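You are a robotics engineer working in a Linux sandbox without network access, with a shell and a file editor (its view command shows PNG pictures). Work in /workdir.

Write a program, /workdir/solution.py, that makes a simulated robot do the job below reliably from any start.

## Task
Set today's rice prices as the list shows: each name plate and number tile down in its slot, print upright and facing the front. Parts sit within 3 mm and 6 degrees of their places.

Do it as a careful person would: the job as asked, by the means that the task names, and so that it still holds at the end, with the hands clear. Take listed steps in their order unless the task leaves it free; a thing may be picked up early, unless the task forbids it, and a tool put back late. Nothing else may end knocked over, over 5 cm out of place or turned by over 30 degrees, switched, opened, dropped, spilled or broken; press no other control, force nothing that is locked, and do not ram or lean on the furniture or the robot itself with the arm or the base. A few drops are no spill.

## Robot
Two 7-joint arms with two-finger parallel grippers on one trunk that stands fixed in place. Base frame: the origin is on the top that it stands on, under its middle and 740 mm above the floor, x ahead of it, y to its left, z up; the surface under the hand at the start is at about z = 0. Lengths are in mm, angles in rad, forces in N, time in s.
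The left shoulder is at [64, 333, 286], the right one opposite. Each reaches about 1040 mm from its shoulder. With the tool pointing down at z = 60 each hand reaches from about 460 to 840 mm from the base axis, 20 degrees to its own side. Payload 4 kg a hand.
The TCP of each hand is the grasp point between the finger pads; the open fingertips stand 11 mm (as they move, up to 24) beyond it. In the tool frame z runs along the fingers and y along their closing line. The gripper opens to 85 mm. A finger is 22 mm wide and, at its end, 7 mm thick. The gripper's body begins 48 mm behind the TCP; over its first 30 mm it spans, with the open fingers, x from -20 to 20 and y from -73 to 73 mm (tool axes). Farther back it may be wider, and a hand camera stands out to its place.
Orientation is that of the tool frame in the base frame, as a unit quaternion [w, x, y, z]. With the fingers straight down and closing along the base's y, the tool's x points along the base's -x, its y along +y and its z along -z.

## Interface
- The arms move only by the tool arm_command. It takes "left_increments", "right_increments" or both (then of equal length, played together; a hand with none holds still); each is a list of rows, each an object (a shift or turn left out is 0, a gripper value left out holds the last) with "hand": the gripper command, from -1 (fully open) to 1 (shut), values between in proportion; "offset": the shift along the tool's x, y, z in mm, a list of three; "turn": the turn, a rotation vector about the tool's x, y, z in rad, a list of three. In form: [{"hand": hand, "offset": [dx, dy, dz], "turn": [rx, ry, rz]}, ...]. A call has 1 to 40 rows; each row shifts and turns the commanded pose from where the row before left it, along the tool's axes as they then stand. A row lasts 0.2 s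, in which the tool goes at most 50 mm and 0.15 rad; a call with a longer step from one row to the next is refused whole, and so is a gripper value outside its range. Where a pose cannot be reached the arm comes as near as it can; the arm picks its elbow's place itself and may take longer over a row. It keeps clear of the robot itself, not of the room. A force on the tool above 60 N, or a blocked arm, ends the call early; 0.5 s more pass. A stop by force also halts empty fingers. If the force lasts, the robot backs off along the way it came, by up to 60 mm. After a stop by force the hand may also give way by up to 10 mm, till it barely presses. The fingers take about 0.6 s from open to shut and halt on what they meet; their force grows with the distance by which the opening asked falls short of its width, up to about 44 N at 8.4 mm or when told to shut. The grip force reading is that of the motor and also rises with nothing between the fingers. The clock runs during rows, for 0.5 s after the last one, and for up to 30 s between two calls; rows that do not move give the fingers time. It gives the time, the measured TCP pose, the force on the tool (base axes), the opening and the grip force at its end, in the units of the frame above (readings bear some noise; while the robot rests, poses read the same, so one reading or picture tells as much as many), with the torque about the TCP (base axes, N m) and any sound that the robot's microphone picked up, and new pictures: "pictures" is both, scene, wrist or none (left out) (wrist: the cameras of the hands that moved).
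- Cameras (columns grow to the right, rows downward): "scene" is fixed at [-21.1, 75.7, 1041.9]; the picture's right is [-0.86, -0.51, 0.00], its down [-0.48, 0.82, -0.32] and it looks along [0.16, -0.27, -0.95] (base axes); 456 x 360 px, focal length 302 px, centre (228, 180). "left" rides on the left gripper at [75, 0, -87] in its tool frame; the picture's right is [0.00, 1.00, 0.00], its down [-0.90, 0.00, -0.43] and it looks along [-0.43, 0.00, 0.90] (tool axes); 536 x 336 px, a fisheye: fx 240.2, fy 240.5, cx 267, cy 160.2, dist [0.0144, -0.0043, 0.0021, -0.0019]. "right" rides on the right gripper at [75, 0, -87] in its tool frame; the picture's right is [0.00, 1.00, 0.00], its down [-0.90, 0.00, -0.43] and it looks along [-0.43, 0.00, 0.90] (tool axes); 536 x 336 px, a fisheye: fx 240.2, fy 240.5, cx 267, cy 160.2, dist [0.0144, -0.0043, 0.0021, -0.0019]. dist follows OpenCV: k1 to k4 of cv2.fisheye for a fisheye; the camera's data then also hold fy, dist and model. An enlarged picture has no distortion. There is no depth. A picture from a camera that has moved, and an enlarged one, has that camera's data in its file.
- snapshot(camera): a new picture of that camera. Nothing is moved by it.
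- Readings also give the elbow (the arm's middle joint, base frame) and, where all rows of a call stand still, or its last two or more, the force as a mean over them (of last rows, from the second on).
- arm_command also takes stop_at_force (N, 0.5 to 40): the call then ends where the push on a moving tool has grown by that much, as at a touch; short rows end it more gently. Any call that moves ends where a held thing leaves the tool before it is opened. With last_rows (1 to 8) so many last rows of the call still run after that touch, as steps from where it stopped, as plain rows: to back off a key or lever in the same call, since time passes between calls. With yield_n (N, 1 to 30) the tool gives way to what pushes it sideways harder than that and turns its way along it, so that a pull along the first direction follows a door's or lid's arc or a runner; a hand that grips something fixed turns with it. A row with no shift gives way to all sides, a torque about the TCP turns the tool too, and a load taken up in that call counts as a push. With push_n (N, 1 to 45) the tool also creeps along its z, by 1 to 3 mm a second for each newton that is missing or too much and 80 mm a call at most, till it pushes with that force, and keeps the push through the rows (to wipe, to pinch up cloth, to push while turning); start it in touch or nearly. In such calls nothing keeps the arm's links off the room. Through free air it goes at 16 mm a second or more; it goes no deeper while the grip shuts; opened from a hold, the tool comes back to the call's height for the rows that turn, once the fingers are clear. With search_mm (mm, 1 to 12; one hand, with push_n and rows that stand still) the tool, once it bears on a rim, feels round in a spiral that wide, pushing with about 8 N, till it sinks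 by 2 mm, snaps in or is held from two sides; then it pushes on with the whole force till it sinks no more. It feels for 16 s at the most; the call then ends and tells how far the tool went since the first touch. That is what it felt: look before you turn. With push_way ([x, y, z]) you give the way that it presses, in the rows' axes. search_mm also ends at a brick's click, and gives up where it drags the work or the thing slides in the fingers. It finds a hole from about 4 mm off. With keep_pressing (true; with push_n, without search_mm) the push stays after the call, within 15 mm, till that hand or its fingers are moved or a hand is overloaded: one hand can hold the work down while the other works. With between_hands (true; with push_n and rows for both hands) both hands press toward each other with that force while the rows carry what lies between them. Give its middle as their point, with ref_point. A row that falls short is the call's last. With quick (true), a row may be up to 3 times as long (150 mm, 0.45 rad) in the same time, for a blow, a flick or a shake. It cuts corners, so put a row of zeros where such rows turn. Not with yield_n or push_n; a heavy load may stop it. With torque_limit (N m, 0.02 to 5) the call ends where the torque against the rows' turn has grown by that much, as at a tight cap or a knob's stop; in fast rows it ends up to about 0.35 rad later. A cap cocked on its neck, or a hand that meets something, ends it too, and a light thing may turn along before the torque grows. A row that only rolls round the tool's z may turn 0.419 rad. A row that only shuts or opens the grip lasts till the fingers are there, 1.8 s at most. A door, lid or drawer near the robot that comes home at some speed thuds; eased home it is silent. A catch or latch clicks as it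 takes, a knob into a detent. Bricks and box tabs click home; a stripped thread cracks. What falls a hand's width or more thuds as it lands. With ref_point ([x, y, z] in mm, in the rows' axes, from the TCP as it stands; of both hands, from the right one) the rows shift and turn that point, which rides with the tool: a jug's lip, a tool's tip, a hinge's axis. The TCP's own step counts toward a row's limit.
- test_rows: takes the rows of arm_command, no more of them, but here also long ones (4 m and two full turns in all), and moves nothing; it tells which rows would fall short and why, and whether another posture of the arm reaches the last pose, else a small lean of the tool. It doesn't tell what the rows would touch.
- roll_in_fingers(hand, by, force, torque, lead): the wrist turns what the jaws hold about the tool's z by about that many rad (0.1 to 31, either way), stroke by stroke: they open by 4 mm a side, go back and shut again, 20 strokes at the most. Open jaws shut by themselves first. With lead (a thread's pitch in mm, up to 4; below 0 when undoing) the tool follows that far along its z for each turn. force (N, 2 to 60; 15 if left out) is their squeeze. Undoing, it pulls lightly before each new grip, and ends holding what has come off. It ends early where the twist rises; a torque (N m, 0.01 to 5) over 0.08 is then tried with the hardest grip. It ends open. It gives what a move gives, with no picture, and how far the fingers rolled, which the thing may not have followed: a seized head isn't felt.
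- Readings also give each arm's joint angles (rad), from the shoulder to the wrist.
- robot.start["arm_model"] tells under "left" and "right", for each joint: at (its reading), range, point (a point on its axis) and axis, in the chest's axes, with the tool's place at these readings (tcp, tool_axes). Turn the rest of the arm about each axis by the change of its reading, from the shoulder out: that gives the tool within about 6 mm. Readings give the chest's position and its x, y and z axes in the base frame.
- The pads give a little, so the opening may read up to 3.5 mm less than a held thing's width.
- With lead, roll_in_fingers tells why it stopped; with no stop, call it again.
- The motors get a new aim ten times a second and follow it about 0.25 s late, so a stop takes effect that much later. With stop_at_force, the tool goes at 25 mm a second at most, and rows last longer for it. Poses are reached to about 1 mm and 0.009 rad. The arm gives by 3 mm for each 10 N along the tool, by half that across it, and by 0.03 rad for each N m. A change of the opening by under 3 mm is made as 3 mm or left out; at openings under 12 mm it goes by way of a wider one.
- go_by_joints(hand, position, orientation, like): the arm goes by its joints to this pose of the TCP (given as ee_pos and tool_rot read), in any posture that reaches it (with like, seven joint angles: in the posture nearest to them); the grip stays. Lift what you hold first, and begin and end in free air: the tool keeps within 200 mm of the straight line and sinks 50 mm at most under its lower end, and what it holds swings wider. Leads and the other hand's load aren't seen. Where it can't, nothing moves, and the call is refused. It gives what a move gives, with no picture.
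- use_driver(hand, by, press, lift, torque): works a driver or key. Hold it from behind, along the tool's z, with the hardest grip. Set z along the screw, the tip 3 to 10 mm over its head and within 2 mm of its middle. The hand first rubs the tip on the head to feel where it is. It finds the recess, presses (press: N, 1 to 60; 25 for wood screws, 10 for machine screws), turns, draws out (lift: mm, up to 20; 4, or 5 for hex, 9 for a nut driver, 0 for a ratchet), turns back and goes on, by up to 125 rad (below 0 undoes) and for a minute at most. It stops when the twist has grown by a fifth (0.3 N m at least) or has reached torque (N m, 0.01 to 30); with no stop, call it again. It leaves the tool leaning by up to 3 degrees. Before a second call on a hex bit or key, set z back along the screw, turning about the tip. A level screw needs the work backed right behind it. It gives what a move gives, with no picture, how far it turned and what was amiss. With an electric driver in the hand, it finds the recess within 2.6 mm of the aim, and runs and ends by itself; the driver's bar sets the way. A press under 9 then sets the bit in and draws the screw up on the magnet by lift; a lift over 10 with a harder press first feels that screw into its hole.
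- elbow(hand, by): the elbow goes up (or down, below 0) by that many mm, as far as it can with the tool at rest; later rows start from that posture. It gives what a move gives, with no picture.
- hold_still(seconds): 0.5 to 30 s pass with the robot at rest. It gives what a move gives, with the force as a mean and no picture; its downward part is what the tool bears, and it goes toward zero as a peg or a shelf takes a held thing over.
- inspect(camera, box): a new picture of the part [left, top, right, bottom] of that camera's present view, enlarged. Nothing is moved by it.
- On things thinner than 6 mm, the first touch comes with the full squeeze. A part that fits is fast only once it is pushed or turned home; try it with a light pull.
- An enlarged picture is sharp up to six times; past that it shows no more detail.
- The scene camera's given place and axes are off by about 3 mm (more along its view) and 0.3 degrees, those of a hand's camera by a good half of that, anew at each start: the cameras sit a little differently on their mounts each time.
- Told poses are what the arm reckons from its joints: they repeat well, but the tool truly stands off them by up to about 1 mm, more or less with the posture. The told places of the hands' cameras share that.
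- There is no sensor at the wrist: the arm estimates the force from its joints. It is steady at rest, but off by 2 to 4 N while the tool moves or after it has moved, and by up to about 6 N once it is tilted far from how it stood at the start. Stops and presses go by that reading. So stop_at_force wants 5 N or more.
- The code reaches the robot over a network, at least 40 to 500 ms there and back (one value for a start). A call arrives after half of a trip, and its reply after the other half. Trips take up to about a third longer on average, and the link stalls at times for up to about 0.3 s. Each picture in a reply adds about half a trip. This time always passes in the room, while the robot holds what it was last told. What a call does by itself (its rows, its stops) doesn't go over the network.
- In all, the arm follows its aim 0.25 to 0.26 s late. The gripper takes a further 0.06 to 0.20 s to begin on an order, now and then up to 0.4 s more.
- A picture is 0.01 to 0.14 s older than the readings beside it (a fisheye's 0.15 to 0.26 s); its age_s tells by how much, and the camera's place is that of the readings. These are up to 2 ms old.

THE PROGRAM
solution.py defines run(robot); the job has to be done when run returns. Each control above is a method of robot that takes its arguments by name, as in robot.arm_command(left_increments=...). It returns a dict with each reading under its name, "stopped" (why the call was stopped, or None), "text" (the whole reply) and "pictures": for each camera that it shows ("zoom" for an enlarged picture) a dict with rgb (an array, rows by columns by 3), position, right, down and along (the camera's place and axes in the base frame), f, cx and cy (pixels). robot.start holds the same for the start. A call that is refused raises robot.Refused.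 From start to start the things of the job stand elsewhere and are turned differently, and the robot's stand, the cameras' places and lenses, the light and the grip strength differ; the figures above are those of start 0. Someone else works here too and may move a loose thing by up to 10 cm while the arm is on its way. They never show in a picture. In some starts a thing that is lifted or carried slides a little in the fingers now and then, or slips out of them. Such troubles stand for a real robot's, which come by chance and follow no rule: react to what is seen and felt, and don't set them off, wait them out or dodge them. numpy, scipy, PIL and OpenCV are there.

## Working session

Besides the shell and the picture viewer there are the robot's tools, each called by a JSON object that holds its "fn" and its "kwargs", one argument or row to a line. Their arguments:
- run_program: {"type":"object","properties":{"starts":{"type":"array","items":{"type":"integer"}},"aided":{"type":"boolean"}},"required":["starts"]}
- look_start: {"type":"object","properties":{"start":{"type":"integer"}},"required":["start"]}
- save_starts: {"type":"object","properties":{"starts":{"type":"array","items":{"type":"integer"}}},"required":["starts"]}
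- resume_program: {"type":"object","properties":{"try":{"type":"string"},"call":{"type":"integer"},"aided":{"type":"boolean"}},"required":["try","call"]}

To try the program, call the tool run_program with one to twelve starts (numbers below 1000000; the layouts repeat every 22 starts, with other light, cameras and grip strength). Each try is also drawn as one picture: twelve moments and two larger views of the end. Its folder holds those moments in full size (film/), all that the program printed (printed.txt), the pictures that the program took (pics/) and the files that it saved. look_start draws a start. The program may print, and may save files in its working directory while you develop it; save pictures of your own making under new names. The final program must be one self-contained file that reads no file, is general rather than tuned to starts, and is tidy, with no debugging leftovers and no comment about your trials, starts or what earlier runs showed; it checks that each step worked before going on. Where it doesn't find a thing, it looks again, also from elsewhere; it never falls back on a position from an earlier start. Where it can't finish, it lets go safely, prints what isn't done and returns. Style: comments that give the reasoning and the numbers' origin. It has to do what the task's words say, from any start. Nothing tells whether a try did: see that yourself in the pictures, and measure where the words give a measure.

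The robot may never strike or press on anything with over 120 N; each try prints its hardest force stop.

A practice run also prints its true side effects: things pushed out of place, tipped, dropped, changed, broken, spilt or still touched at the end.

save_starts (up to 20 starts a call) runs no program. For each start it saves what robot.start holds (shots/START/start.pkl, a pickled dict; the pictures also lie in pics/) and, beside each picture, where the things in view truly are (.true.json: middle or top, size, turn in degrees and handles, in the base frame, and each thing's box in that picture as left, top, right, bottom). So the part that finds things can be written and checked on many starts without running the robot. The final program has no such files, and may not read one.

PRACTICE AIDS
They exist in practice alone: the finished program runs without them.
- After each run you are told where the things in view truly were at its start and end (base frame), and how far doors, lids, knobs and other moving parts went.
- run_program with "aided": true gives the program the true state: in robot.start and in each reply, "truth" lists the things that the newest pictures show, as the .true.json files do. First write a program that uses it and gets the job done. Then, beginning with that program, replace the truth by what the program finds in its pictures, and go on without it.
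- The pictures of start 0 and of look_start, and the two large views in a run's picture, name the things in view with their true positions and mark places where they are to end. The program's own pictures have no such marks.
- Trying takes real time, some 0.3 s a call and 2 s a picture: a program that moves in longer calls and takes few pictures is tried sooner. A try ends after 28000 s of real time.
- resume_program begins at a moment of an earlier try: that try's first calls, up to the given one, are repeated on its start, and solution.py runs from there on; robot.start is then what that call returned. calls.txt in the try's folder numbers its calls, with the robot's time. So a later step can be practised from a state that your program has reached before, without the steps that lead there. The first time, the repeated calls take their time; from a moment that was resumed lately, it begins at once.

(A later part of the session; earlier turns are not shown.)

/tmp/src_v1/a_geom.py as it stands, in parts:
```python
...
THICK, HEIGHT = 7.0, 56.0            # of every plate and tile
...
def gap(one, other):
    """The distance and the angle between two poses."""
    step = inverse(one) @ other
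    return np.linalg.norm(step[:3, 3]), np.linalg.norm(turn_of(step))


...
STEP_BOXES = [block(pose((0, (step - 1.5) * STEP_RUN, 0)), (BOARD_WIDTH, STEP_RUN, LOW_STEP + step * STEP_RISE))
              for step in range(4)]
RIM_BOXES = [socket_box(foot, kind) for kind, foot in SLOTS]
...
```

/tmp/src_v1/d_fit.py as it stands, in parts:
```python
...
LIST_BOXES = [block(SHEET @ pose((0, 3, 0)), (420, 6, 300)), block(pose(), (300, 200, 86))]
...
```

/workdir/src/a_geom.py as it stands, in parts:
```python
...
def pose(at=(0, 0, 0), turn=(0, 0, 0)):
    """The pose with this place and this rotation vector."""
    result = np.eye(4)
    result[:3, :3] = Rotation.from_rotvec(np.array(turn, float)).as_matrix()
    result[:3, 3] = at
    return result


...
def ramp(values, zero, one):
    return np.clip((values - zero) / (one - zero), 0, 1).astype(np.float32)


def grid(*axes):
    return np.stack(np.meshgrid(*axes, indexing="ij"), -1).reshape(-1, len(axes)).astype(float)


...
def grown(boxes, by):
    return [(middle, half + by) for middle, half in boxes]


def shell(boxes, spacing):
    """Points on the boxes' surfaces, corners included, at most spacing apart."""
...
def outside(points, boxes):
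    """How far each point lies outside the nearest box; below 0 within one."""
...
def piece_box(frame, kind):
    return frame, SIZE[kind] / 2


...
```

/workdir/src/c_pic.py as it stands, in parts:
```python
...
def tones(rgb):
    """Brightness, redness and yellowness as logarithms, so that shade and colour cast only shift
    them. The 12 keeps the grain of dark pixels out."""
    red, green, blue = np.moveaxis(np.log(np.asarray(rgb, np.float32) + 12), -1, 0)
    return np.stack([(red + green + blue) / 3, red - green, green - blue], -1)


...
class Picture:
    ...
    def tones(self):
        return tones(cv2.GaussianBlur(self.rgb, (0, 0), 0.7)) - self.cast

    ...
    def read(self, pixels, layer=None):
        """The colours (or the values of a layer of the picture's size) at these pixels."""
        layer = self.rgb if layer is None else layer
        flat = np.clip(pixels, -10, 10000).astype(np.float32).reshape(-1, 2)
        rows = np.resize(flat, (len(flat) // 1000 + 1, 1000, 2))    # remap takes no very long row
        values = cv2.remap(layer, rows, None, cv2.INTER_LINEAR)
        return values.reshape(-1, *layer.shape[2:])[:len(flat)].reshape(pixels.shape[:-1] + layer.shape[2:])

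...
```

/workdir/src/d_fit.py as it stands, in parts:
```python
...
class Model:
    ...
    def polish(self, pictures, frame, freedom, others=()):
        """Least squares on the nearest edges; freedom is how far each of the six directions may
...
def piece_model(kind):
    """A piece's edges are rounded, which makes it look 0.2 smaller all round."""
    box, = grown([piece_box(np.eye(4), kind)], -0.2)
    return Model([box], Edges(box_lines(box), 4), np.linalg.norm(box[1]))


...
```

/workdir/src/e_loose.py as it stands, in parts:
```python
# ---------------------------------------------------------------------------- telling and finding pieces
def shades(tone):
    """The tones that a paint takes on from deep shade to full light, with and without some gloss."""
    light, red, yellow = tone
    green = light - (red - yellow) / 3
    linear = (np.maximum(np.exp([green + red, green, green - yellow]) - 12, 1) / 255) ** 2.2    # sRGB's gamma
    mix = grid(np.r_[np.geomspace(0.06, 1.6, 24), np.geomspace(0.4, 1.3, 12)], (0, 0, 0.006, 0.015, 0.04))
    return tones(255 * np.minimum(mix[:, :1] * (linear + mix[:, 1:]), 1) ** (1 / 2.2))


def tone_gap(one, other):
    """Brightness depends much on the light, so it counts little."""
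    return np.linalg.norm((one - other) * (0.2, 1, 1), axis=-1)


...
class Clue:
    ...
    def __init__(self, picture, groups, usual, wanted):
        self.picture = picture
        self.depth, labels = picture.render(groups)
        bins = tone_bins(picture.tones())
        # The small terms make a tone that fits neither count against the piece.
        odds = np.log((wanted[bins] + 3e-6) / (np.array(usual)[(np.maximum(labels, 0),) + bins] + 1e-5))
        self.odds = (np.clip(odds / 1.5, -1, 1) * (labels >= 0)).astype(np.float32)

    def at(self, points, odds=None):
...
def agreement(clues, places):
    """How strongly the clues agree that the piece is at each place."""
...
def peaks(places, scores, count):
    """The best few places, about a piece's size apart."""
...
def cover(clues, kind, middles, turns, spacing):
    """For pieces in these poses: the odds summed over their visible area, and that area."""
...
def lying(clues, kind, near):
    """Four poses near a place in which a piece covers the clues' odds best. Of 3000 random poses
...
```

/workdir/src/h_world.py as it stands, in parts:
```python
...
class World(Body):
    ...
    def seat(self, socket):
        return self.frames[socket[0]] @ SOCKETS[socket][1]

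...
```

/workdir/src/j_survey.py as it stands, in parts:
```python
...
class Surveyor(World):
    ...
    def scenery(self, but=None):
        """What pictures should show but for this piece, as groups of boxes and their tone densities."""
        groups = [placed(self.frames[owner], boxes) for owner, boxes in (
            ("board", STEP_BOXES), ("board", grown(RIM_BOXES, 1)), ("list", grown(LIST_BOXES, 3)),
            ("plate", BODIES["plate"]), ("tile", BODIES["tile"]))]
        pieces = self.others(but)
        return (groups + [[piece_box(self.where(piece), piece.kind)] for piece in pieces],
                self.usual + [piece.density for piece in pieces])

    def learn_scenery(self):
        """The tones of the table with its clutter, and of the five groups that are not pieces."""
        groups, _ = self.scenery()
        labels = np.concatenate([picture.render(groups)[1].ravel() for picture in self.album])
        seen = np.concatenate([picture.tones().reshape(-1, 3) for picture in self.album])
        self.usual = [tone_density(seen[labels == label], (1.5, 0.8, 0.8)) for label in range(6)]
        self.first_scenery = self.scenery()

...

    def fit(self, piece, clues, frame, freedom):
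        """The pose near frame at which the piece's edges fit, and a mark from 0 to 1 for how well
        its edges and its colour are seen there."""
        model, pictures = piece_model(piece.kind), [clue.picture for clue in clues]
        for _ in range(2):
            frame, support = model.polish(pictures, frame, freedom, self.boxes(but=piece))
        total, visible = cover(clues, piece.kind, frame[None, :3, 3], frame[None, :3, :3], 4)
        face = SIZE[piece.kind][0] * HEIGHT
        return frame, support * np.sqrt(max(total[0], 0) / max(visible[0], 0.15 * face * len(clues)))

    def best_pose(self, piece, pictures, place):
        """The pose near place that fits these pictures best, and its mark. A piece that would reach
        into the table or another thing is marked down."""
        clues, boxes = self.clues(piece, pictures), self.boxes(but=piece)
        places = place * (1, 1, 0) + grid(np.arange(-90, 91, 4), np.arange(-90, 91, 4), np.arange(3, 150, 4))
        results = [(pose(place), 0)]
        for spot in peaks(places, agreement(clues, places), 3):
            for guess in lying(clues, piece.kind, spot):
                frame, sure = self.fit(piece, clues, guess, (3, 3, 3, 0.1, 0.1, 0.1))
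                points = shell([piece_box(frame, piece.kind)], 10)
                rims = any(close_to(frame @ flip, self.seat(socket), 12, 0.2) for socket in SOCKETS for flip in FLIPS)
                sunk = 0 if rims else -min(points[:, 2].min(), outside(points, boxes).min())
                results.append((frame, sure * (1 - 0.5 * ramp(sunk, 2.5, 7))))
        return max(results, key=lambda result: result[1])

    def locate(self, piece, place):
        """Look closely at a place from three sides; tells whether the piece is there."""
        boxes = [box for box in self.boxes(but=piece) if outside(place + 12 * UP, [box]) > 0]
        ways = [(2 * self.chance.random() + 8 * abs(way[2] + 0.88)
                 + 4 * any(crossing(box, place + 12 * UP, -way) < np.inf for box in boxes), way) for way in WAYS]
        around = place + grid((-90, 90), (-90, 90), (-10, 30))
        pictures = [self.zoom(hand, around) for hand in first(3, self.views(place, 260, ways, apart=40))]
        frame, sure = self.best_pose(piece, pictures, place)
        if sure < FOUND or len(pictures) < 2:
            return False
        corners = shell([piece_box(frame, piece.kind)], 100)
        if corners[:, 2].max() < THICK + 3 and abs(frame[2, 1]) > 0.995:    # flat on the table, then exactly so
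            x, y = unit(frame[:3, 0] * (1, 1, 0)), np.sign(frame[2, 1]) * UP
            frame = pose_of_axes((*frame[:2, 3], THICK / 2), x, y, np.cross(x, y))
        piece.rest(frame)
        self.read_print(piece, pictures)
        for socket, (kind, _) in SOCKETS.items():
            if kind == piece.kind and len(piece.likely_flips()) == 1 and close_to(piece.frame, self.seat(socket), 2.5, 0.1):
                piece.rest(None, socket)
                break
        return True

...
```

View /workdir/view/a.png

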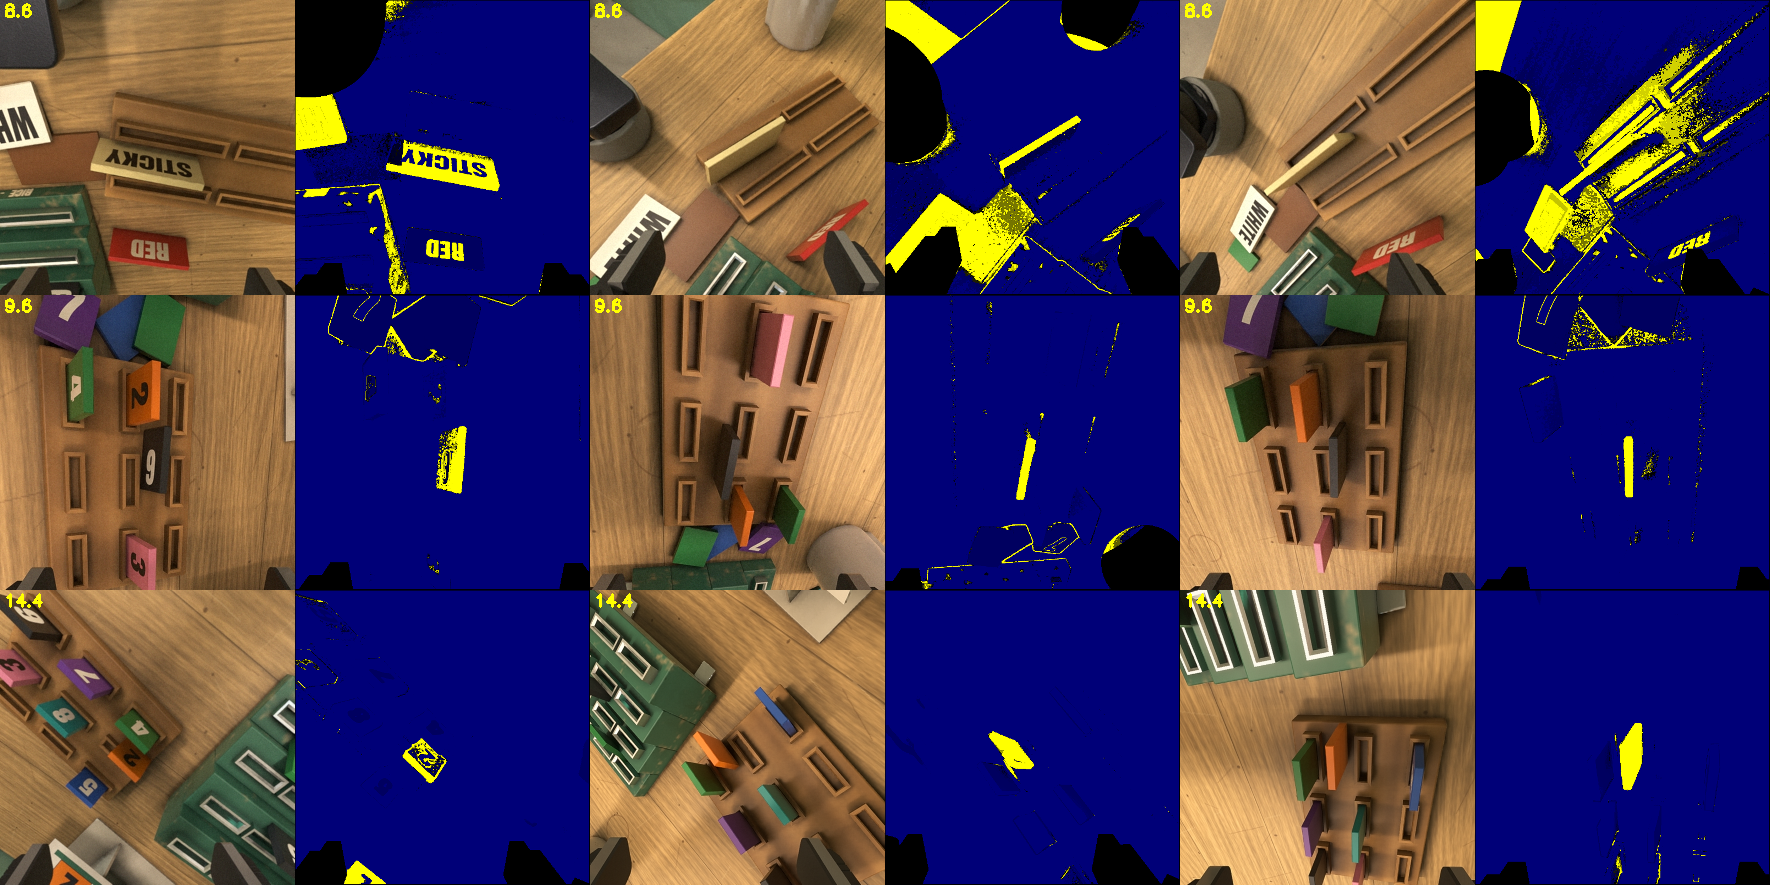

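```bash
cd /workdir && python3 - <<'EOF'
p='/workdir/src/e_loose.py'; s=open(p).read()
old=s[s.index("def shades("):s.index("def tone_gap")]
new='''def shades(tone):
    """The tones that a paint takes on in full light, with and without gloss, and down to deep shade,
    where much of the light comes off the wood and is warm."""
    light, red, yellow = tone
    green = light - (red - yellow) / 3
    linear = (np.maximum(np.exp([green + red, green, green - yellow]) - 12, 1) / 255) ** 2.2    # sRGB's gamma
    lit = grid(np.r_[np.geomspace(0.06, 1.6, 24), np.geomspace(0.4, 1.3, 12)], (0, 0, 0.006, 0.015, 0.04))
    warm = grid(np.geomspace(0.06, 0.5, 12), np.linspace(0.1, 0.5, 5))
    colours = np.r_[lit[:, :1] * (linear + lit[:, 1:]), warm[:, :1] * linear * np.exp(warm[:, 1:] * (1, 0, -1.3))]
    return tones(255 * np.minimum(colours, 1) ** (1 / 2.2))


'''
s=s.replace(old,new)
s=s.replace('''        self.odds = (np.clip(odds / 1.5, -1, 1) * (labels >= 0)).astype(np.float32)
''','''        least = 0.7 * ramp(wanted[bins], 1e-5, 1e-4) - 1    # and one that fits both counts little
        self.odds = (np.clip(odds / 1.5, least, 1) * (labels >= 0)).astype(np.float32)
''')
open(p,'w').write(s)
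p='/workdir/src/j_survey.py'; s=open(p).read()
old=s[s.index("    def fit(self"):s.index("    def locate(")]
new='''    def fit(self, piece, clues, frame, freedom):
        """The pose near frame at which the piece's edges fit, and a mark from 0 to 1 for how well
        its edges and its colour are seen there. The best view alone makes half of the colour's part."""
        model, pictures = piece_model(piece.kind), [clue.picture for clue in clues]
        for _ in range(2):
            frame, support = model.polish(pictures, frame, freedom, self.boxes(but=piece))
        covers = np.array([cover([clue], piece.kind, frame[None, :3, 3], frame[None, :3, :3], 4) for clue in clues])
        shares = np.sort(covers[:, 0, 0] / np.maximum(covers[:, 1, 0], SIZE[piece.kind][0] * THICK))
        return frame, support * np.sqrt(max(shares[-2:].min(), 0))

    def best_pose(self, piece, pictures, place):
        """The pose near place that fits these pictures best, and its mark. Outside the sockets, a piece
        that would reach into the table or another thing is marked down."""
        clues, boxes = self.clues(piece, pictures), self.boxes(but=piece)
        seats = [self.seat(socket) for socket, (kind, _) in SOCKETS.items() if kind == piece.kind]
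        seats = [seat for seat in seats if outside(seat[:3, 3], boxes) > 0 and gap(seat, pose(place))[0] < 130]
        results = [(pose(place), 0)] + [self.fit(piece, clues, seat, (1.5, 1, 1, 0.01, 0.01, 0.01)) for seat in seats]
        places = place * (1, 1, 0) + grid(np.arange(-90, 91, 4), np.arange(-90, 91, 4), np.arange(3, 150, 4))
        for spot in peaks(places, agreement(clues, places), 3):
            for guess in lying(clues, piece.kind, spot):
                frame, sure = self.fit(piece, clues, guess, (3, 3, 3, 0.1, 0.1, 0.1))
                core = shell(grown([piece_box(frame, piece.kind)], -2), 10)
                sunk = ((core[:, 2] < 0) | (outside(core, boxes) < 0)).mean()
                results.append((frame, sure * (1 - 0.5 * ramp(sunk, 0.05, 0.4))))
        return max(results, key=lambda result: result[1])

'''
s=s.replace(old,new)
s=s.replace('''its edges and its colour are seen there. The best view alone makes half of the colour's part."""''','''its edges and its colour are seen there. Of several views, two have to show the colour."""''')
s=s.replace('''("board", STEP_BOXES), ("board", grown(RIM_BOXES, 1)), ("list", grown(LIST_BOXES, 3)),
            ("plate", BODIES["plate"]), ("tile", BODIES["tile"]))]''','''("list", grown(LIST_BOXES[:1], 3)), ("list", grown(LIST_BOXES[1:], 2)), ("board", STEP_BOXES),
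            ("board", grown(RIM_BOXES, 1)), ("plate", BODIES["plate"]), ("tile", BODIES["tile"]))]''')
s=s.replace('''for label in range(6)]
''','''for label in range(7)]
        self.usual[1] += sum(piece.density for piece in self.wanted)    # the sheet shows the pieces' likenesses
''').replace("of the five groups","of the six groups")
open(p,'w').write(s)
EOF
export OMP_NUM_THREADS=1 OPENBLAS_NUM_THREADS=1; (timeout 570 python3 t26.py 8 9 > /tmp/a.txt 2>&1 &) ; timeout 570 python3 t26.py 13 14 > /tmp/b.txt 2>&1; while pgrep -f t26.py >/dev/null; do sleep 2; done; cat /tmp/a.txt /tmp/b.txt
```

```text
8 0 number seven n 3 sure 0.65 false [(2, 0.0), (0, 0.0)] err [-0.17 -0.13  0.16] tilt 89 90 against [ 0. 28. 21. 28.] 8.9s
8 1 brown rice p n 3 sure 0.57 false [(11, 0.0), (7, 0.0)] err [ 0.   -0.54 -0.02] tilt 88 90 against [ 0. 54.  0. 54.] 8.3s
8 2 white rice p n 3 sure 0.86 false [(4, 0.0), (1, 0.46)] err [ 0.85  0.36 -0.68] tilt 81 81 against [ 0. 54. 42. 54.] 11.9s
8 3 number four  n 3 sure 0.68 false [(10, 0.0), (1, 0.82)] err [ 0.24 -0.53 -0.03] tilt 90 90 against [ 0. 54.  0. 54.] 8.6s
8 4 red rice pla n 3 sure 0.41 false [(6, 0.16), (7, 0.15)] err [ 0.46 -0.13 -0.19] tilt 0 0 against [ 0. 36. 14. 36.] 10.2s
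8 5 number six t n 3 sure 0.52 false [(4, 0.0), (8, 0.0)] err [ 0.49 -0.39  0.24] tilt 89 90 against [ 0. 18. 14. 18.] 7.4s
8 6 sticky rice  n 3 sure 0.30 false [(7, 0.0), (8, 0.0)] err [  -1.39 -125.52  -38.94] tilt 75 0 against [18. 31. 23. 31.] 8.2s
8 7 number six t n 2 sure 0.62 false [] err [-0.28 -1.32 -1.06] tilt 89 90 against [ 0. 36. 28. 36.] 2.2s
9 0 number seven n 2 sure 0.56 false [(2, 0.0), (6, 0.11)] err [-0.01  0.16  0.2 ] tilt 72 109 against [ 0. 36. 28. 36.] 4.9s
9 1 number five  n 3 sure 0.61 false [(9, 0.0), (0, 0.05)] err [ 1.04  0.37 -0.14] tilt 89 90 against [ 0. 54.  0. 47.] 9.0s
9 2 white rice p n 3 sure 0.80 false [(3, 0.05), (1, 0.15)] err [ 0.39  0.82 -0.  ] tilt 19 20 against [ 0. 18. 14. 18.] 14.8s
9 3 number four  n 3 sure 0.58 false [(3, 0.07), (12, 0.11)] err [ 0.15  0.17 -1.17] tilt 89 90 against [ 0. 47.  0. 54.] 11.0s
9 4 number six t n 3 sure 0.55 false [(2, 0.0), (3, 0.05)] err [0.14 0.67 0.59] tilt 0 0 against [ 0. 18. 14. 18.] 8.6s
9 5 number eight n 3 sure 0.61 false [(2, 0.0), (7, 0.0)] err [ 0.35 -0.06  0.96] tilt 90 90 against [ 0. 54. 42. 54.] 4.2s
9 6 number six t n 3 sure 0.34 false [(1, 0.02), (2, 0.0)] err [-4.26  0.53  0.45] tilt 87 90 against [0. 2. 7. 2.] 7.9s
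9 7 sticky rice  n 3 sure 0.72 false [(4, 0.0), (2, 0.0)] err [-0.06  0.26 -0.64] tilt 90 90 against [ 0. 54. 42. 54.] 5.5s
9 8 red rice pla n 3 sure 0.68 false [(9, 0.18), (4, 0.0)] err [-0.38  0.19 -0.02] tilt 28 28 against [ 0. 18. 14. 18.] 7.7s
9 9 brown rice p n 3 sure 0.61 false [(9, 0.06), (4, 0.0)] err [ 0.32  0.14 -0.33] tilt 18 20 against [ 0. 18. 14. 18.] 9.2s
13 0 number seven n 3 sure 0.71 false [(6, 0.0), (8, 0.0)] err [-0.22 -0.51 -0.43] tilt 89 90 against [ 0. 54.  0. 54.] 6.8s
13 1 number four  n 3 sure 0.54 false [(9, 0.0), (0, 0.03)] err [-0.37 -0.37 -0.2 ] tilt 89 90 against [ 0. 36.  0. 36.] 9.8s
13 2 number two t n 3 sure 0.74 false [(2, 0.0), (0, 0.04)] err [-0.   -0.33 -0.22] tilt 67 113 against [ 0. 54.  0. 54.] 8.5s
13 3 sticky rice  n 3 sure 0.68 false [(11, 0.0), (12, 0.0)] err [ 0.53 -0.4  -1.34] tilt 89 90 against [ 0. 54.  0. 54.] 7.0s
13 4 number six t n 3 sure 0.39 false [(2, 0.0), (3, 0.0)] err [-3.38  0.14  0.02] tilt 6 0 against [ 3. 17. 15. 17.] 5.5s
13 5 red rice pla n 3 sure 0.71 false [(3, 0.13), (9, 0.0)] err [-0.13  0.1  -0.03] tilt 2 0 against [ 0. 18. 14. 18.] 11.2s
14 0 red rice pla n 3 sure 0.67 false [(8, 0.0), (9, 0.0)] err [ 0.09  0.47 -0.23] tilt 1 0 against [ 0. 25.  7. 25.] 5.8s
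14 1 white rice p n 3 sure 0.41 false [(9, 0.0), (12, 0.16)] err [-0.47  0.05  5.32] tilt 4 0 against [ 4. 14. 10. 14.] 9.2s
14 2 number four  n 3 sure 0.57 false [(5, 0.0), (10, 0.0)] err [-0.54 -0.24 -0.41] tilt 20 20 against [ 0. 18. 14. 18.] 7.8s
14 3 number six t n 3 sure 0.56 false [(9, 0.0), (1, 0.75)] err [-0.44  0.13  0.47] tilt 1 0 against [ 0. 36. 14. 36.] 10.1s
14 4 number two t n 3 sure 0.72 false [(3, 0.13), (1, 0.05)] err [-0.55  0.1   0.75] tilt 0 0 against [ 0. 36. 14. 36.] 12.2s
14 5 number six t n 3 sure 0.77 false [(3, 0.0), (8, 0.0)] err [-0.03 -0.19 -0.45] tilt 89 90 against [ 0. 18.  0. 18.] 4.5s
14 6 number eight n 3 sure 0.68 false [(5, 0.0), (10, 0.0)] err [-0.03  0.05 -0.14] tilt 0 0 against [ 0. 18. 14. 18.] 6.6s
14 7 number seven n 3 sure 0.28 false [(1, 0.0), (3, 0.02)] err [ 0.37  0.26 -0.3 ] tilt 0 0 against [0. 0. 0. 0.] 12.0s
```

```bash
cd /workdir && ls && wc -l src/* && cat build.sh && cat src/a_geom.py src/b_arm.py
```

```text
__pycache__
base.py
boardfit.pkl
boards.pkl
build.sh
cam.py
cases.pkl
dev.py
exp
mont.py
old
pics
runs
sheet.py
shots
solution.py
src
start0
t1.py
t10.py
t11.py
t12.py
t13.py
t14.py
t15.py
t16.py
t17.py
t18.py
t2.py
t20.py
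t21.py
t22.py
t23.py
t24.py
t25.py
t26.py
t27.py
t3.py
t4.py
t5.py
t6.py
t7.py
t8.py
t9.py
view
  192 src/a_geom.py
  222 src/b_arm.py
  118 src/c_pic.py
  252 src/d_fit.py
  144 src/e_loose.py
  118 src/f_body.py
   67 src/g_grips.py
  197 src/h_world.py
  181 src/i_plan.py
  266 src/j_survey.py
   49 src/z_dev.py
 1806 total
#!/bin/bash
cd /workdir; cat src/[a-y]_*.py src/z_dev.py > solution.py; python3 -m py_compile solution.py
"""Set the rice prices: read the list, then move each plate and tile from its holder to its slot.

The list's cells have the colours of the pieces that they ask for. Each piece is pinched by its
faces, carried upright and lowered into its slot, with a look before and after each of these steps.
One that slips out is searched for, picked up as it lies and, if need be, passed to the other hand.

Lengths are in mm and angles in rad. A pose is a 4x4 matrix in the base frame. Board, holders,
list and pieces all have x to the right as seen from their front, y to their back and z up.
"""
import contextlib
import functools
import itertools

import cv2
import numpy as np
from scipy.ndimage import gaussian_filter, gaussian_filter1d
from scipy.optimize import least_squares, linear_sum_assignment
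from scipy.spatial.distance import cdist
from scipy.spatial.transform import Rotation

HANDS = ("left", "right")
UP = np.array([0.0, 0.0, 1.0])


class Trouble(Exception):
    """A step did not work; the text says what was seen or felt."""


class NoWay(Trouble):
    """No posture or path was found, and nothing was moved."""


class Hopeless(Trouble):
    """All has been tried that trying again would try."""


# ---------------------------------------------------------------------------- poses and boxes
def pose(at=(0, 0, 0), turn=(0, 0, 0)):
    """The pose with this place and this rotation vector."""
    result = np.eye(4)
    result[:3, :3] = Rotation.from_rotvec(np.array(turn, float)).as_matrix()
    result[:3, 3] = at
    return result


def pose_of_axes(at, x, y, z):
    result = np.eye(4)
    result[:3] = np.column_stack([x, y, z, at])
    return result


def flat_pose(x, y, yaw):
    return pose((x, y, 0), (0, 0, yaw))


def yaw_of(frame):
    return np.arctan2(frame[1, 0], frame[0, 0])


def raised(frame, by):
    return pose((0, 0, by)) @ frame


def backed(tool, by):
    """The tool drawn back along its fingers."""
    return tool @ pose((0, 0, -by))


def nudged(frame, change):
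    """The pose shifted along and turned about its own axes."""
    return frame @ pose(change[:3], change[3:])


def inverse(frame):
    return np.linalg.inv(frame)


def apply(frame, points):
    return np.asarray(points, float) @ frame[:3, :3].T + frame[:3, 3]


def turn_of(frame):
    return Rotation.from_matrix(frame[:3, :3]).as_rotvec()


def gap(one, other):
    """The distance and the angle between two poses."""
    step = inverse(one) @ other
    return np.linalg.norm(step[:3, 3]), np.linalg.norm(turn_of(step))


def close_to(one, other, distance, angle):
    return np.all(np.array(gap(one, other)) < (distance, angle))


def unit(vectors):
    return vectors / np.maximum(np.linalg.norm(vectors, axis=-1, keepdims=True), 1e-9)


def direction(bearing, dip):
    """The unit vector with this bearing that points this far below the level, in degrees."""
    bearing, dip = np.radians([bearing, dip])
    return np.array([np.cos(bearing) * np.cos(dip), np.sin(bearing) * np.cos(dip), -np.sin(dip)])


def ramp(values, zero, one):
    return np.clip((values - zero) / (one - zero), 0, 1).astype(np.float32)


def grid(*axes):
    return np.stack(np.meshgrid(*axes, indexing="ij"), -1).reshape(-1, len(axes)).astype(float)


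def block(foot, size):
    """A box, as (pose of its middle, half sizes), that stands on the pose foot."""
    return foot @ pose((0, 0, size[2] / 2)), np.array(size, float) / 2


def placed(frame, boxes):
    return [(frame @ middle, half) for middle, half in boxes]


def grown(boxes, by):
    return [(middle, half + by) for middle, half in boxes]


def shell(boxes, spacing):
    """Points on the boxes' surfaces, corners included, at most spacing apart."""
    points = []
    for middle, half in boxes:
        lattice = grid(*[np.linspace(-1, 1, int(2 * size / spacing) + 2) for size in half])
        points.append(apply(middle, lattice[np.abs(lattice).max(1) == 1] * half))
    return np.concatenate(points)


def outside(points, boxes):
    """How far each point lies outside the nearest box; below 0 within one."""
    columns = np.reshape(points, (-1, 3)).T.copy()
    least = np.full(columns.shape[1], np.inf)
    for middle, half in boxes:
        beyond = np.abs(middle[:3, :3].T @ (columns - middle[:3, 3:])) - half[:, None]
        least = np.minimum(least, np.sqrt((np.maximum(beyond, 0) ** 2).sum(0)) + np.minimum(beyond.max(0), 0))
    return least.reshape(np.shape(points)[:-1])


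# ---------------------------------------------------------------------------- the things
# All sizes were measured in enlarged pictures of the hand cameras. A piece's frame is at its middle.
THICK, HEIGHT = 7.0, 56.0
SIZE = {"plate": np.array([100.0, THICK, HEIGHT]), "tile": np.array([40.0, THICK, HEIGHT])}
PRINT_WIDTH = {"plate": 82.0, "tile": 20.0}
# A box looks the same after these half turns; only the print tells them apart.
FLIPS = [pose(turn=np.pi * np.array(axis)) for axis in ((0, 0, 0), (0, 0, 1), (0, 1, 0), (1, 0, 0))]

SOCKET = 12.0                        # depth of a slot; its 2 mm lead-in catches a piece 2.4 mm off
STEP_RUN, BOARD_WIDTH = 46.0, 248.0
TREADS = [((step - 1.5) * STEP_RUN, 22.0 + 24.0 * step) for step in range(4)]    # as (y, z)
# The slots, from the low step up and from left to right, as (kind, pose of the piece).
SLOTS = [(kind, pose((x, y, z + HEIGHT / 2)))
         for y, z in TREADS for kind, x in (("plate", -56.5), ("tile", 36.5), ("tile", 90.5))]
STEP_BOXES = [block(pose((0, y, 0)), (BOARD_WIDTH, STEP_RUN, z)) for y, z in TREADS]
RIM_BOXES = [block(raised(slot, -HEIGHT / 2), (SIZE[kind][0] + 9.3, THICK + 8.9, SOCKET)) for kind, slot in SLOTS]

# A holder is a base with rows of sockets, in which the pieces' feet stand 20 above the table.
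BASES = {"plate": (242.0, 110.0, 18.0), "tile": (210.0, 144.0, 18.0)}
SEAT_ROWS = {"plate": ((-60, 60), (-28, 28)), "tile": ((-70, 0, 70), (-50, 0, 50))}
SEATS = {kind: [pose((x, y, 20 + HEIGHT / 2)) for y in ys for x in xs] for kind, (xs, ys) in SEAT_ROWS.items()}
SEAT_BOXES = {kind: [block(raised(seat, -2 - HEIGHT / 2), (SIZE[kind][0] + 11, THICK + 10.4, SOCKET))
                     for seat in seats] for kind, seats in SEATS.items()}

# The list is a 420 x 300 sheet that leans back by 30 degrees on two ribs and a base plate. Its
# cells, as (left, right, bottom, top) on the sheet, come in the order of SLOTS.
SHEET = pose((0, -96, 86), (-np.radians(30.5), 0, 0))
CELLS = [(left, right, 15 + 65 * row, 68 + 65 * row)
         for row in range(4) for left, right in ((-126, 44), (65, 120), (133, 188))]
LIST_BOXES = [block(SHEET @ pose((0, 3, 0)), (420, 6, 300)), block(pose(), (348, 202, 4))]
LIST_BOXES += [block(pose((x, 5, 0)), (10, 190, 86)) for x in (-120, 120)]

BODIES = {"board": STEP_BOXES + RIM_BOXES, "list": LIST_BOXES}
BODIES.update({kind: [block(pose(), size)] + SEAT_BOXES[kind] for kind, size in BASES.items()})
SOCKETS = {("board", number): slot for number, slot in enumerate(SLOTS)}
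SOCKETS.update({(kind, number): (kind, seat) for kind in SEATS for number, seat in enumerate(SEATS[kind])})
CLUTTER_TOP = 95.0                   # the cartons, 90 high, are the tallest things that are not modelled


def piece_box(frame, kind):
    return frame, SIZE[kind] / 2


def on_sheet(points):
    return apply(SHEET, np.insert(np.array(points, float), 1, 0, axis=-1))


# ---------------------------------------------------------------------------- the arms
WIDE = 85.0    # the gripper's full opening


def fingertip(opening):
    """How far the fingertips stand beyond the TCP: they ride on 57 mm links, 11 when open, 24 when shut."""
    return np.sqrt(57 ** 2 - (opening / 2 - 5.7) ** 2) - 32.6


def hand_boxes(opening):
    """The hand's shape in the tool frame, as the other hand's camera shows it."""
    inner, tip = opening / 2, fingertip(opening)
    boxes = [block(pose((0, 0, -98)), (40, 80, 50)), block(pose((0, 0, -155)), (76, 76, 60)),    # palm and wrist
             block(pose((81, 0, -118)), (34, 34, 40)), block(pose((-42, 0, -119)), (32, 34, 40))]    # cameras
    knuckle = np.array([56 + 0.04 * opening, -62 - 0.25 * opening])
    links = (((inner + 23, tip - 48), knuckle, 28), ((inner + 9, tip - 46), (13, -74), 40), ((31, -80), knuckle, 14))
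    for side in (-1, 1):
        boxes += [block(pose((0, side * (inner + 3.5), tip - 38)), (22, 7, 38)),
                  block(pose((0, side * (inner + 9.5), tip - 41)), (20, 6, 34)),
                  block(pose((0, side * (inner + 15), tip - 56)), (28, 28, 17))]
        for one, other, width in links:
            (y, z), (run, rise) = np.add(one, other) / 2, np.subtract(other, one)
            boxes.append((pose((0, side * y, z), (np.arctan2(-side * run, rise), 0, 0)),
                          np.array([width, 13, np.hypot(run, rise) + 12]) / 2))
    return boxes


# For quick checks, balls (x, y, z, radius) in the tool frame cover the same shape and the arm's end.
WRIST_BALLS = np.array([(0, 0, -255, 48), (0, 0, -205, 46), (0, 0, -160, 46), (52, 22, -165, 30), (52, -22, -165, 30)])
HAND_BALLS = np.r_[WRIST_BALLS, [(0, 0, -112, 44), (84, 0, -103, 28), (50, 0, -112, 22), (-42, 0, -99, 27),
                                 (0, 48, -70, 19), (0, -48, -70, 19), (0, 0, -70, 26)]].astype(float)


def finger_balls(opening):
    inner, tip = opening / 2, fingertip(opening)
    return np.array([ball for side in (-1, 1) for ball in
                     ((0, side * (inner + 14), tip - 52, 23), (0, side * (inner + 5), tip - 14, 17))])


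# The trunk's mast leans back from the base's origin and carries a head.
MAST_BALLS = np.array([(0, 0, 30, 50), (40, 0, 105, 40), (-40, 0, 105, 45), (-120, -15, 820, 115)]
                      + [(-160 * t, 0, 120 + 590 * t, 30) for t in np.linspace(0, 1, 15)], float)


class Arm:
    """Kinematics from robot.start["arm_model"]. With all joints at zero the arm stands straight
    up, and its axes are z, y, z, y, z, y, z: a shoulder, an elbow and a wrist."""

    def __init__(self, name, start):
        model = start["arm_model"][name]
        self.name = name
        self.low, self.high = np.array(model["range"]).T
        chain = pose_of_axes(start["chest position"], *start["chest axes"])
        axes, points = [], []
        for axis, point, reading in zip(unit(np.array(model["axis"])), np.array(model["point"]), model["at"]):
            axes.append(chain[:3, :3] @ axis)
            points.append(apply(chain, point))
            chain = chain @ pose(point, -reading * axis) @ pose(-point)
        self.axes, self.points = np.array(axes), np.array(points)
        self.twists = np.zeros((7, 4, 4))    # each joint's motion per rad
        self.twists[:, :3, :3] = np.cross(np.eye(3), self.axes[:, None])
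        self.twists[:, :3, 3] = np.cross(self.points, self.axes)
        self.tool = chain @ pose_of_axes(model["tcp"], *model["tool_axes"])
        self.signs = np.sign(self.axes.sum(1))
        self.shoulder, elbow, wrist = self.points[[1, 3, 5]]
        self.upper, self.fore = elbow[2] - self.shoulder[2], wrist[2] - elbow[2]
        self.hand_length = self.tool[2, 3] - wrist[2]
        # The links are about 46 thick, and their housings bulge at the joints.
        self.column = np.array([(*self.points[0, :2], z, 47 + 13 * ramp(z, 160, 280)) for z in range(30, 290, 25)])
        self.links = [(1, self.shoulder + UP * self.upper * t, r) for t, r in
                      ((0.2, 56), (0.36, 50), (0.52, 48), (0.68, 52), (0.84, 60), (1, 66))]
        self.links += [(3, elbow + UP * self.fore * t, r) for t, r in
                       ((0.22, 60), (0.42, 50), (0.62, 48), (0.82, 52), (1, 58))]

    def chain(self, joints):
        """For each link and posture the motion from the zero posture (Rodrigues), and the tool's poses."""
        angles, twists = joints.T[..., None, None], self.twists[:, None]
        steps = np.eye(4) + np.sin(angles) * twists + (1 - np.cos(angles)) * (twists @ twists)
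        motions = np.array(list(itertools.accumulate(steps, np.matmul)))
        return motions, motions[-1] @ self.tool

    def tool_at(self, joints):
        return self.chain(np.array([joints], float))[1][0]

    def balls(self, joints, tool_balls):
        """The middles (postures, balls, 3) and the radii of the balls that cover the moving links."""
        motions, tools = self.chain(joints)
        links = [motions[link][:, :3, :3] @ point + motions[link][:, :3, 3] for link, point, _ in self.links]
        hand = tool_balls[:, :3] @ tools[:, :3, :3].transpose(0, 2, 1) + tools[:, None, :3, 3]
        radii = np.r_[[radius for _, _, radius in self.links], tool_balls[:, 3]]
        return np.concatenate([np.stack(links, 1), hand], 1), radii

    def follow(self, joints, target):
        """Bring each posture to the target by the least joint motion; tells which got there."""
        for _ in range(8):
            motions, tools = self.chain(joints)
            # A lever of 300 makes shifts and turns weigh alike.
            turn = Rotation.from_matrix(target[:3, :3] @ tools[:, :3, :3].transpose(0, 2, 1)).as_rotvec()
            error = np.c_[(target[:3, 3] - tools[:, :3, 3]) / 300, turn]
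            there = np.linalg.norm(error, axis=1) < 1e-3
            if there.all():
                break
            axes = np.einsum("jnab,jb->nja", motions[..., :3, :3], self.axes)
            points = np.einsum("jnab,jb->nja", motions[..., :3, :], np.c_[self.points, np.ones(7)])
            jacobian = np.concatenate([np.cross(axes, tools[:, None, :3, 3] - points) / 300, axes], 2)
            normal = jacobian.transpose(0, 2, 1) @ jacobian + 1e-4 * np.eye(6)
            joints = joints + np.clip((jacobian @ np.linalg.solve(normal, error[..., None]))[..., 0], -0.3, 0.3)
        return joints, there

    def postures(self, target):
        """Postures that reach the target with the elbow up or to a side and the wrist either way.
        The closed form leaves out the few mm by which the axes miss each other; follow mends that."""
        reach = target[:3, 3] - self.hand_length * target[:3, 2] - self.shoulder
        bend = (reach @ reach - self.upper ** 2 - self.fore ** 2) / (2 * self.upper * self.fore)
        if not np.cos(self.high[3]) < bend < 1:
            return np.zeros((0, 7))
        q4 = np.arccos(bend)
        q3 = np.linspace(-1.65, 1.65, 23)
        q3 = q3[np.abs(self.fore * np.sin(q4) * np.sin(q3)) < np.hypot(*reach[:2])]
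        ahead, aside = self.fore * np.sin(q4) * np.array([np.cos(q3), np.sin(q3)])
        out = np.sqrt(reach[0] ** 2 + reach[1] ** 2 - aside ** 2)
        q2 = np.arctan2(out, reach[2]) - np.arctan2(ahead, self.upper + self.fore * bend)
        q1 = np.arctan2(reach[1], reach[0]) - np.arctan2(aside, out)
        joints = np.column_stack([q1, q2, q3, q4 + 0 * q3, 0 * q3, 0 * q3, 0 * q3])
        rest = self.chain(joints * self.signs)[0][3][:, :3, :3].transpose(0, 2, 1) \
            @ target[:3, :3] @ self.tool[:3, :3].T
        joints[:, 4] = np.arctan2(rest[:, 1, 2], rest[:, 0, 2])
        joints[:, 5] = np.arccos(np.clip(rest[:, 2, 2], -1, 1))
        joints[:, 6] = np.arctan2(rest[:, 2, 1], -rest[:, 2, 0])
        flipped = joints * (1, 1, 1, 1, 1, -1, 1) + (0, 0, 0, 0, np.pi, 0, np.pi)
        joints, there = self.follow(np.r_[joints, flipped] * self.signs, target)
        joints = (joints[there] + np.pi) % (2 * np.pi) - np.pi
        return joints[self.margin(joints) > 0.03]

    def margin(self, joints):
        return np.minimum(joints - self.low, self.high - joints).min(-1)

    def strain(self, joints):
        """A cost that grows near a joint's end, a straight elbow or wrist, and with a low elbow."""
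        near_end = np.maximum(0.35 - np.minimum(joints - self.low, self.high - joints), 0) / 0.35
        straight = np.maximum(0.6 - joints[:, 3], 0) / 0.6 + 0.5 * np.maximum(0.3 - np.abs(joints[:, 5]), 0) / 0.3
        return 4 * (near_end ** 2).sum(1) + 4 * straight ** 2 + 0.5 * joints[:, 2] ** 2


class Room:
    """What one arm has to keep clear of: boxes, balls (the mast and the other arm), the table's
    clutter, the bounds of the work in x and y, and postures in which it has met something."""

    def __init__(self, arm, boxes, balls, bounds, blocked):
        self.arm, self.boxes, self.balls, self.bounds, self.blocked = arm, boxes, balls, bounds, blocked

    def clearance(self, joints, load=None):
        """The least free distance for each posture. On the way, load gives the balls of the fingers
        and what they hold. Without it the hand is at work, close to things by design, and only the
        arm is checked against those."""
        middles, radii = self.arm.balls(joints, HAND_BALLS if load is None else np.r_[HAND_BALLS, load])
        links = len(self.arm.links)
        arm = slice(links + len(WRIST_BALLS) if load is None else None)

        def between(some, balls):
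            apart = cdist(middles[:, some].reshape(-1, 3), balls[:, :3]) - balls[:, 3]
            return (apart.min(1).reshape(len(joints), -1) - radii[some]).min(1)

        # A hand at work may go below the clutter's top; a load is carried just above it.
        floor = np.full(len(radii), CLUTTER_TOP)
        floor[links + 2:] = 0 if load is None else CLUTTER_TOP - 20
        inside = np.minimum(middles[..., :2] - self.bounds[0], self.bounds[1] - middles[..., :2]).min(2)
        free = [(middles[..., 2] - radii - floor).min(1), (inside - radii).min(1),
                (outside(middles[:, arm], self.boxes) - radii[arm]).min(1),
                between(slice(None), self.balls), between(slice(links - 2, None), self.arm.column),
                (np.linalg.norm(middles[:, links:, None] - middles[:, None, :5], axis=-1)    # hand and upper arm
                 - radii[links:, None] - radii[:5]).min((1, 2))]
        free += [200 * (np.abs(joints - posture).max(1) - 0.3) for posture in self.blocked]
        return np.min(free, axis=0)

    def way(self, begin, end, load):
        """Postures from begin to end between which the joints can go straight: at once, by a raised
        middle, or else as two random trees find them (RRT-connect)."""
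        ends = np.array([begin, end])
        at_ends = self.clearance(ends, load)

        def is_open(*nodes):
            joints = np.concatenate([np.linspace(one, other, int(np.abs(other - one).max() / 0.04) + 2)
                                     for one, other in zip(nodes, nodes[1:])])
            # 12 mm to spare; near an end that has less, the demand grows by 30 mm for each rad.
            demand = (at_ends - 3 + 30 * np.abs(joints[:, None] - ends).max(2)).min(1)
            return np.all(self.clearance(joints, load) >= np.minimum(demand, 12))

        if is_open(begin, end):
            return [begin, end]
        middle = ends.mean(0)
        for rise in (30, 60, 100, 150):
            (via,), (there,) = self.arm.follow(middle[None], raised(self.arm.tool_at(middle), rise))
            if there and self.arm.margin(via) > 0.05 and is_open(begin, via, end):
                return [begin, via, end]
        chance = np.random.default_rng(0)
        low = np.maximum(ends.min(0) - 0.8, self.arm.low + 0.08)
        high = np.minimum(ends.max(0) + 0.8, self.arm.high - 0.08)
        trees = [[[begin]], [[end]]]     # each node is kept as the whole way from its root

        def nearest(tree, joints):
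            return min(tree, key=lambda way: np.abs(way[-1] - joints).sum())

        for attempt in range(1500):
            growing, other = trees[attempt % 2], trees[1 - attempt % 2]
            aim = chance.uniform(low, high)
            way = nearest(growing, aim)
            node = way[-1] + (aim - way[-1]) * min(1, chance.uniform(0.1, 0.7) / np.abs(aim - way[-1]).max())
            if not is_open(way[-1], node):
                continue
            growing.append(way + [node])
            rest = nearest(other, node)
            if is_open(node, rest[-1]):
                whole = (growing[-1] + rest[::-1])[::1 if attempt % 2 == 0 else -1]
                short = [0]
                while short[-1] < len(whole) - 1:
                    short.append(next((k for k in range(len(whole) - 1, short[-1] + 1, -1)
                                       if is_open(whole[short[-1]], whole[k])), short[-1] + 1))
                return [whole[k] for k in short]
        raise NoWay(f"the {self.arm.name} arm finds no free way")
```

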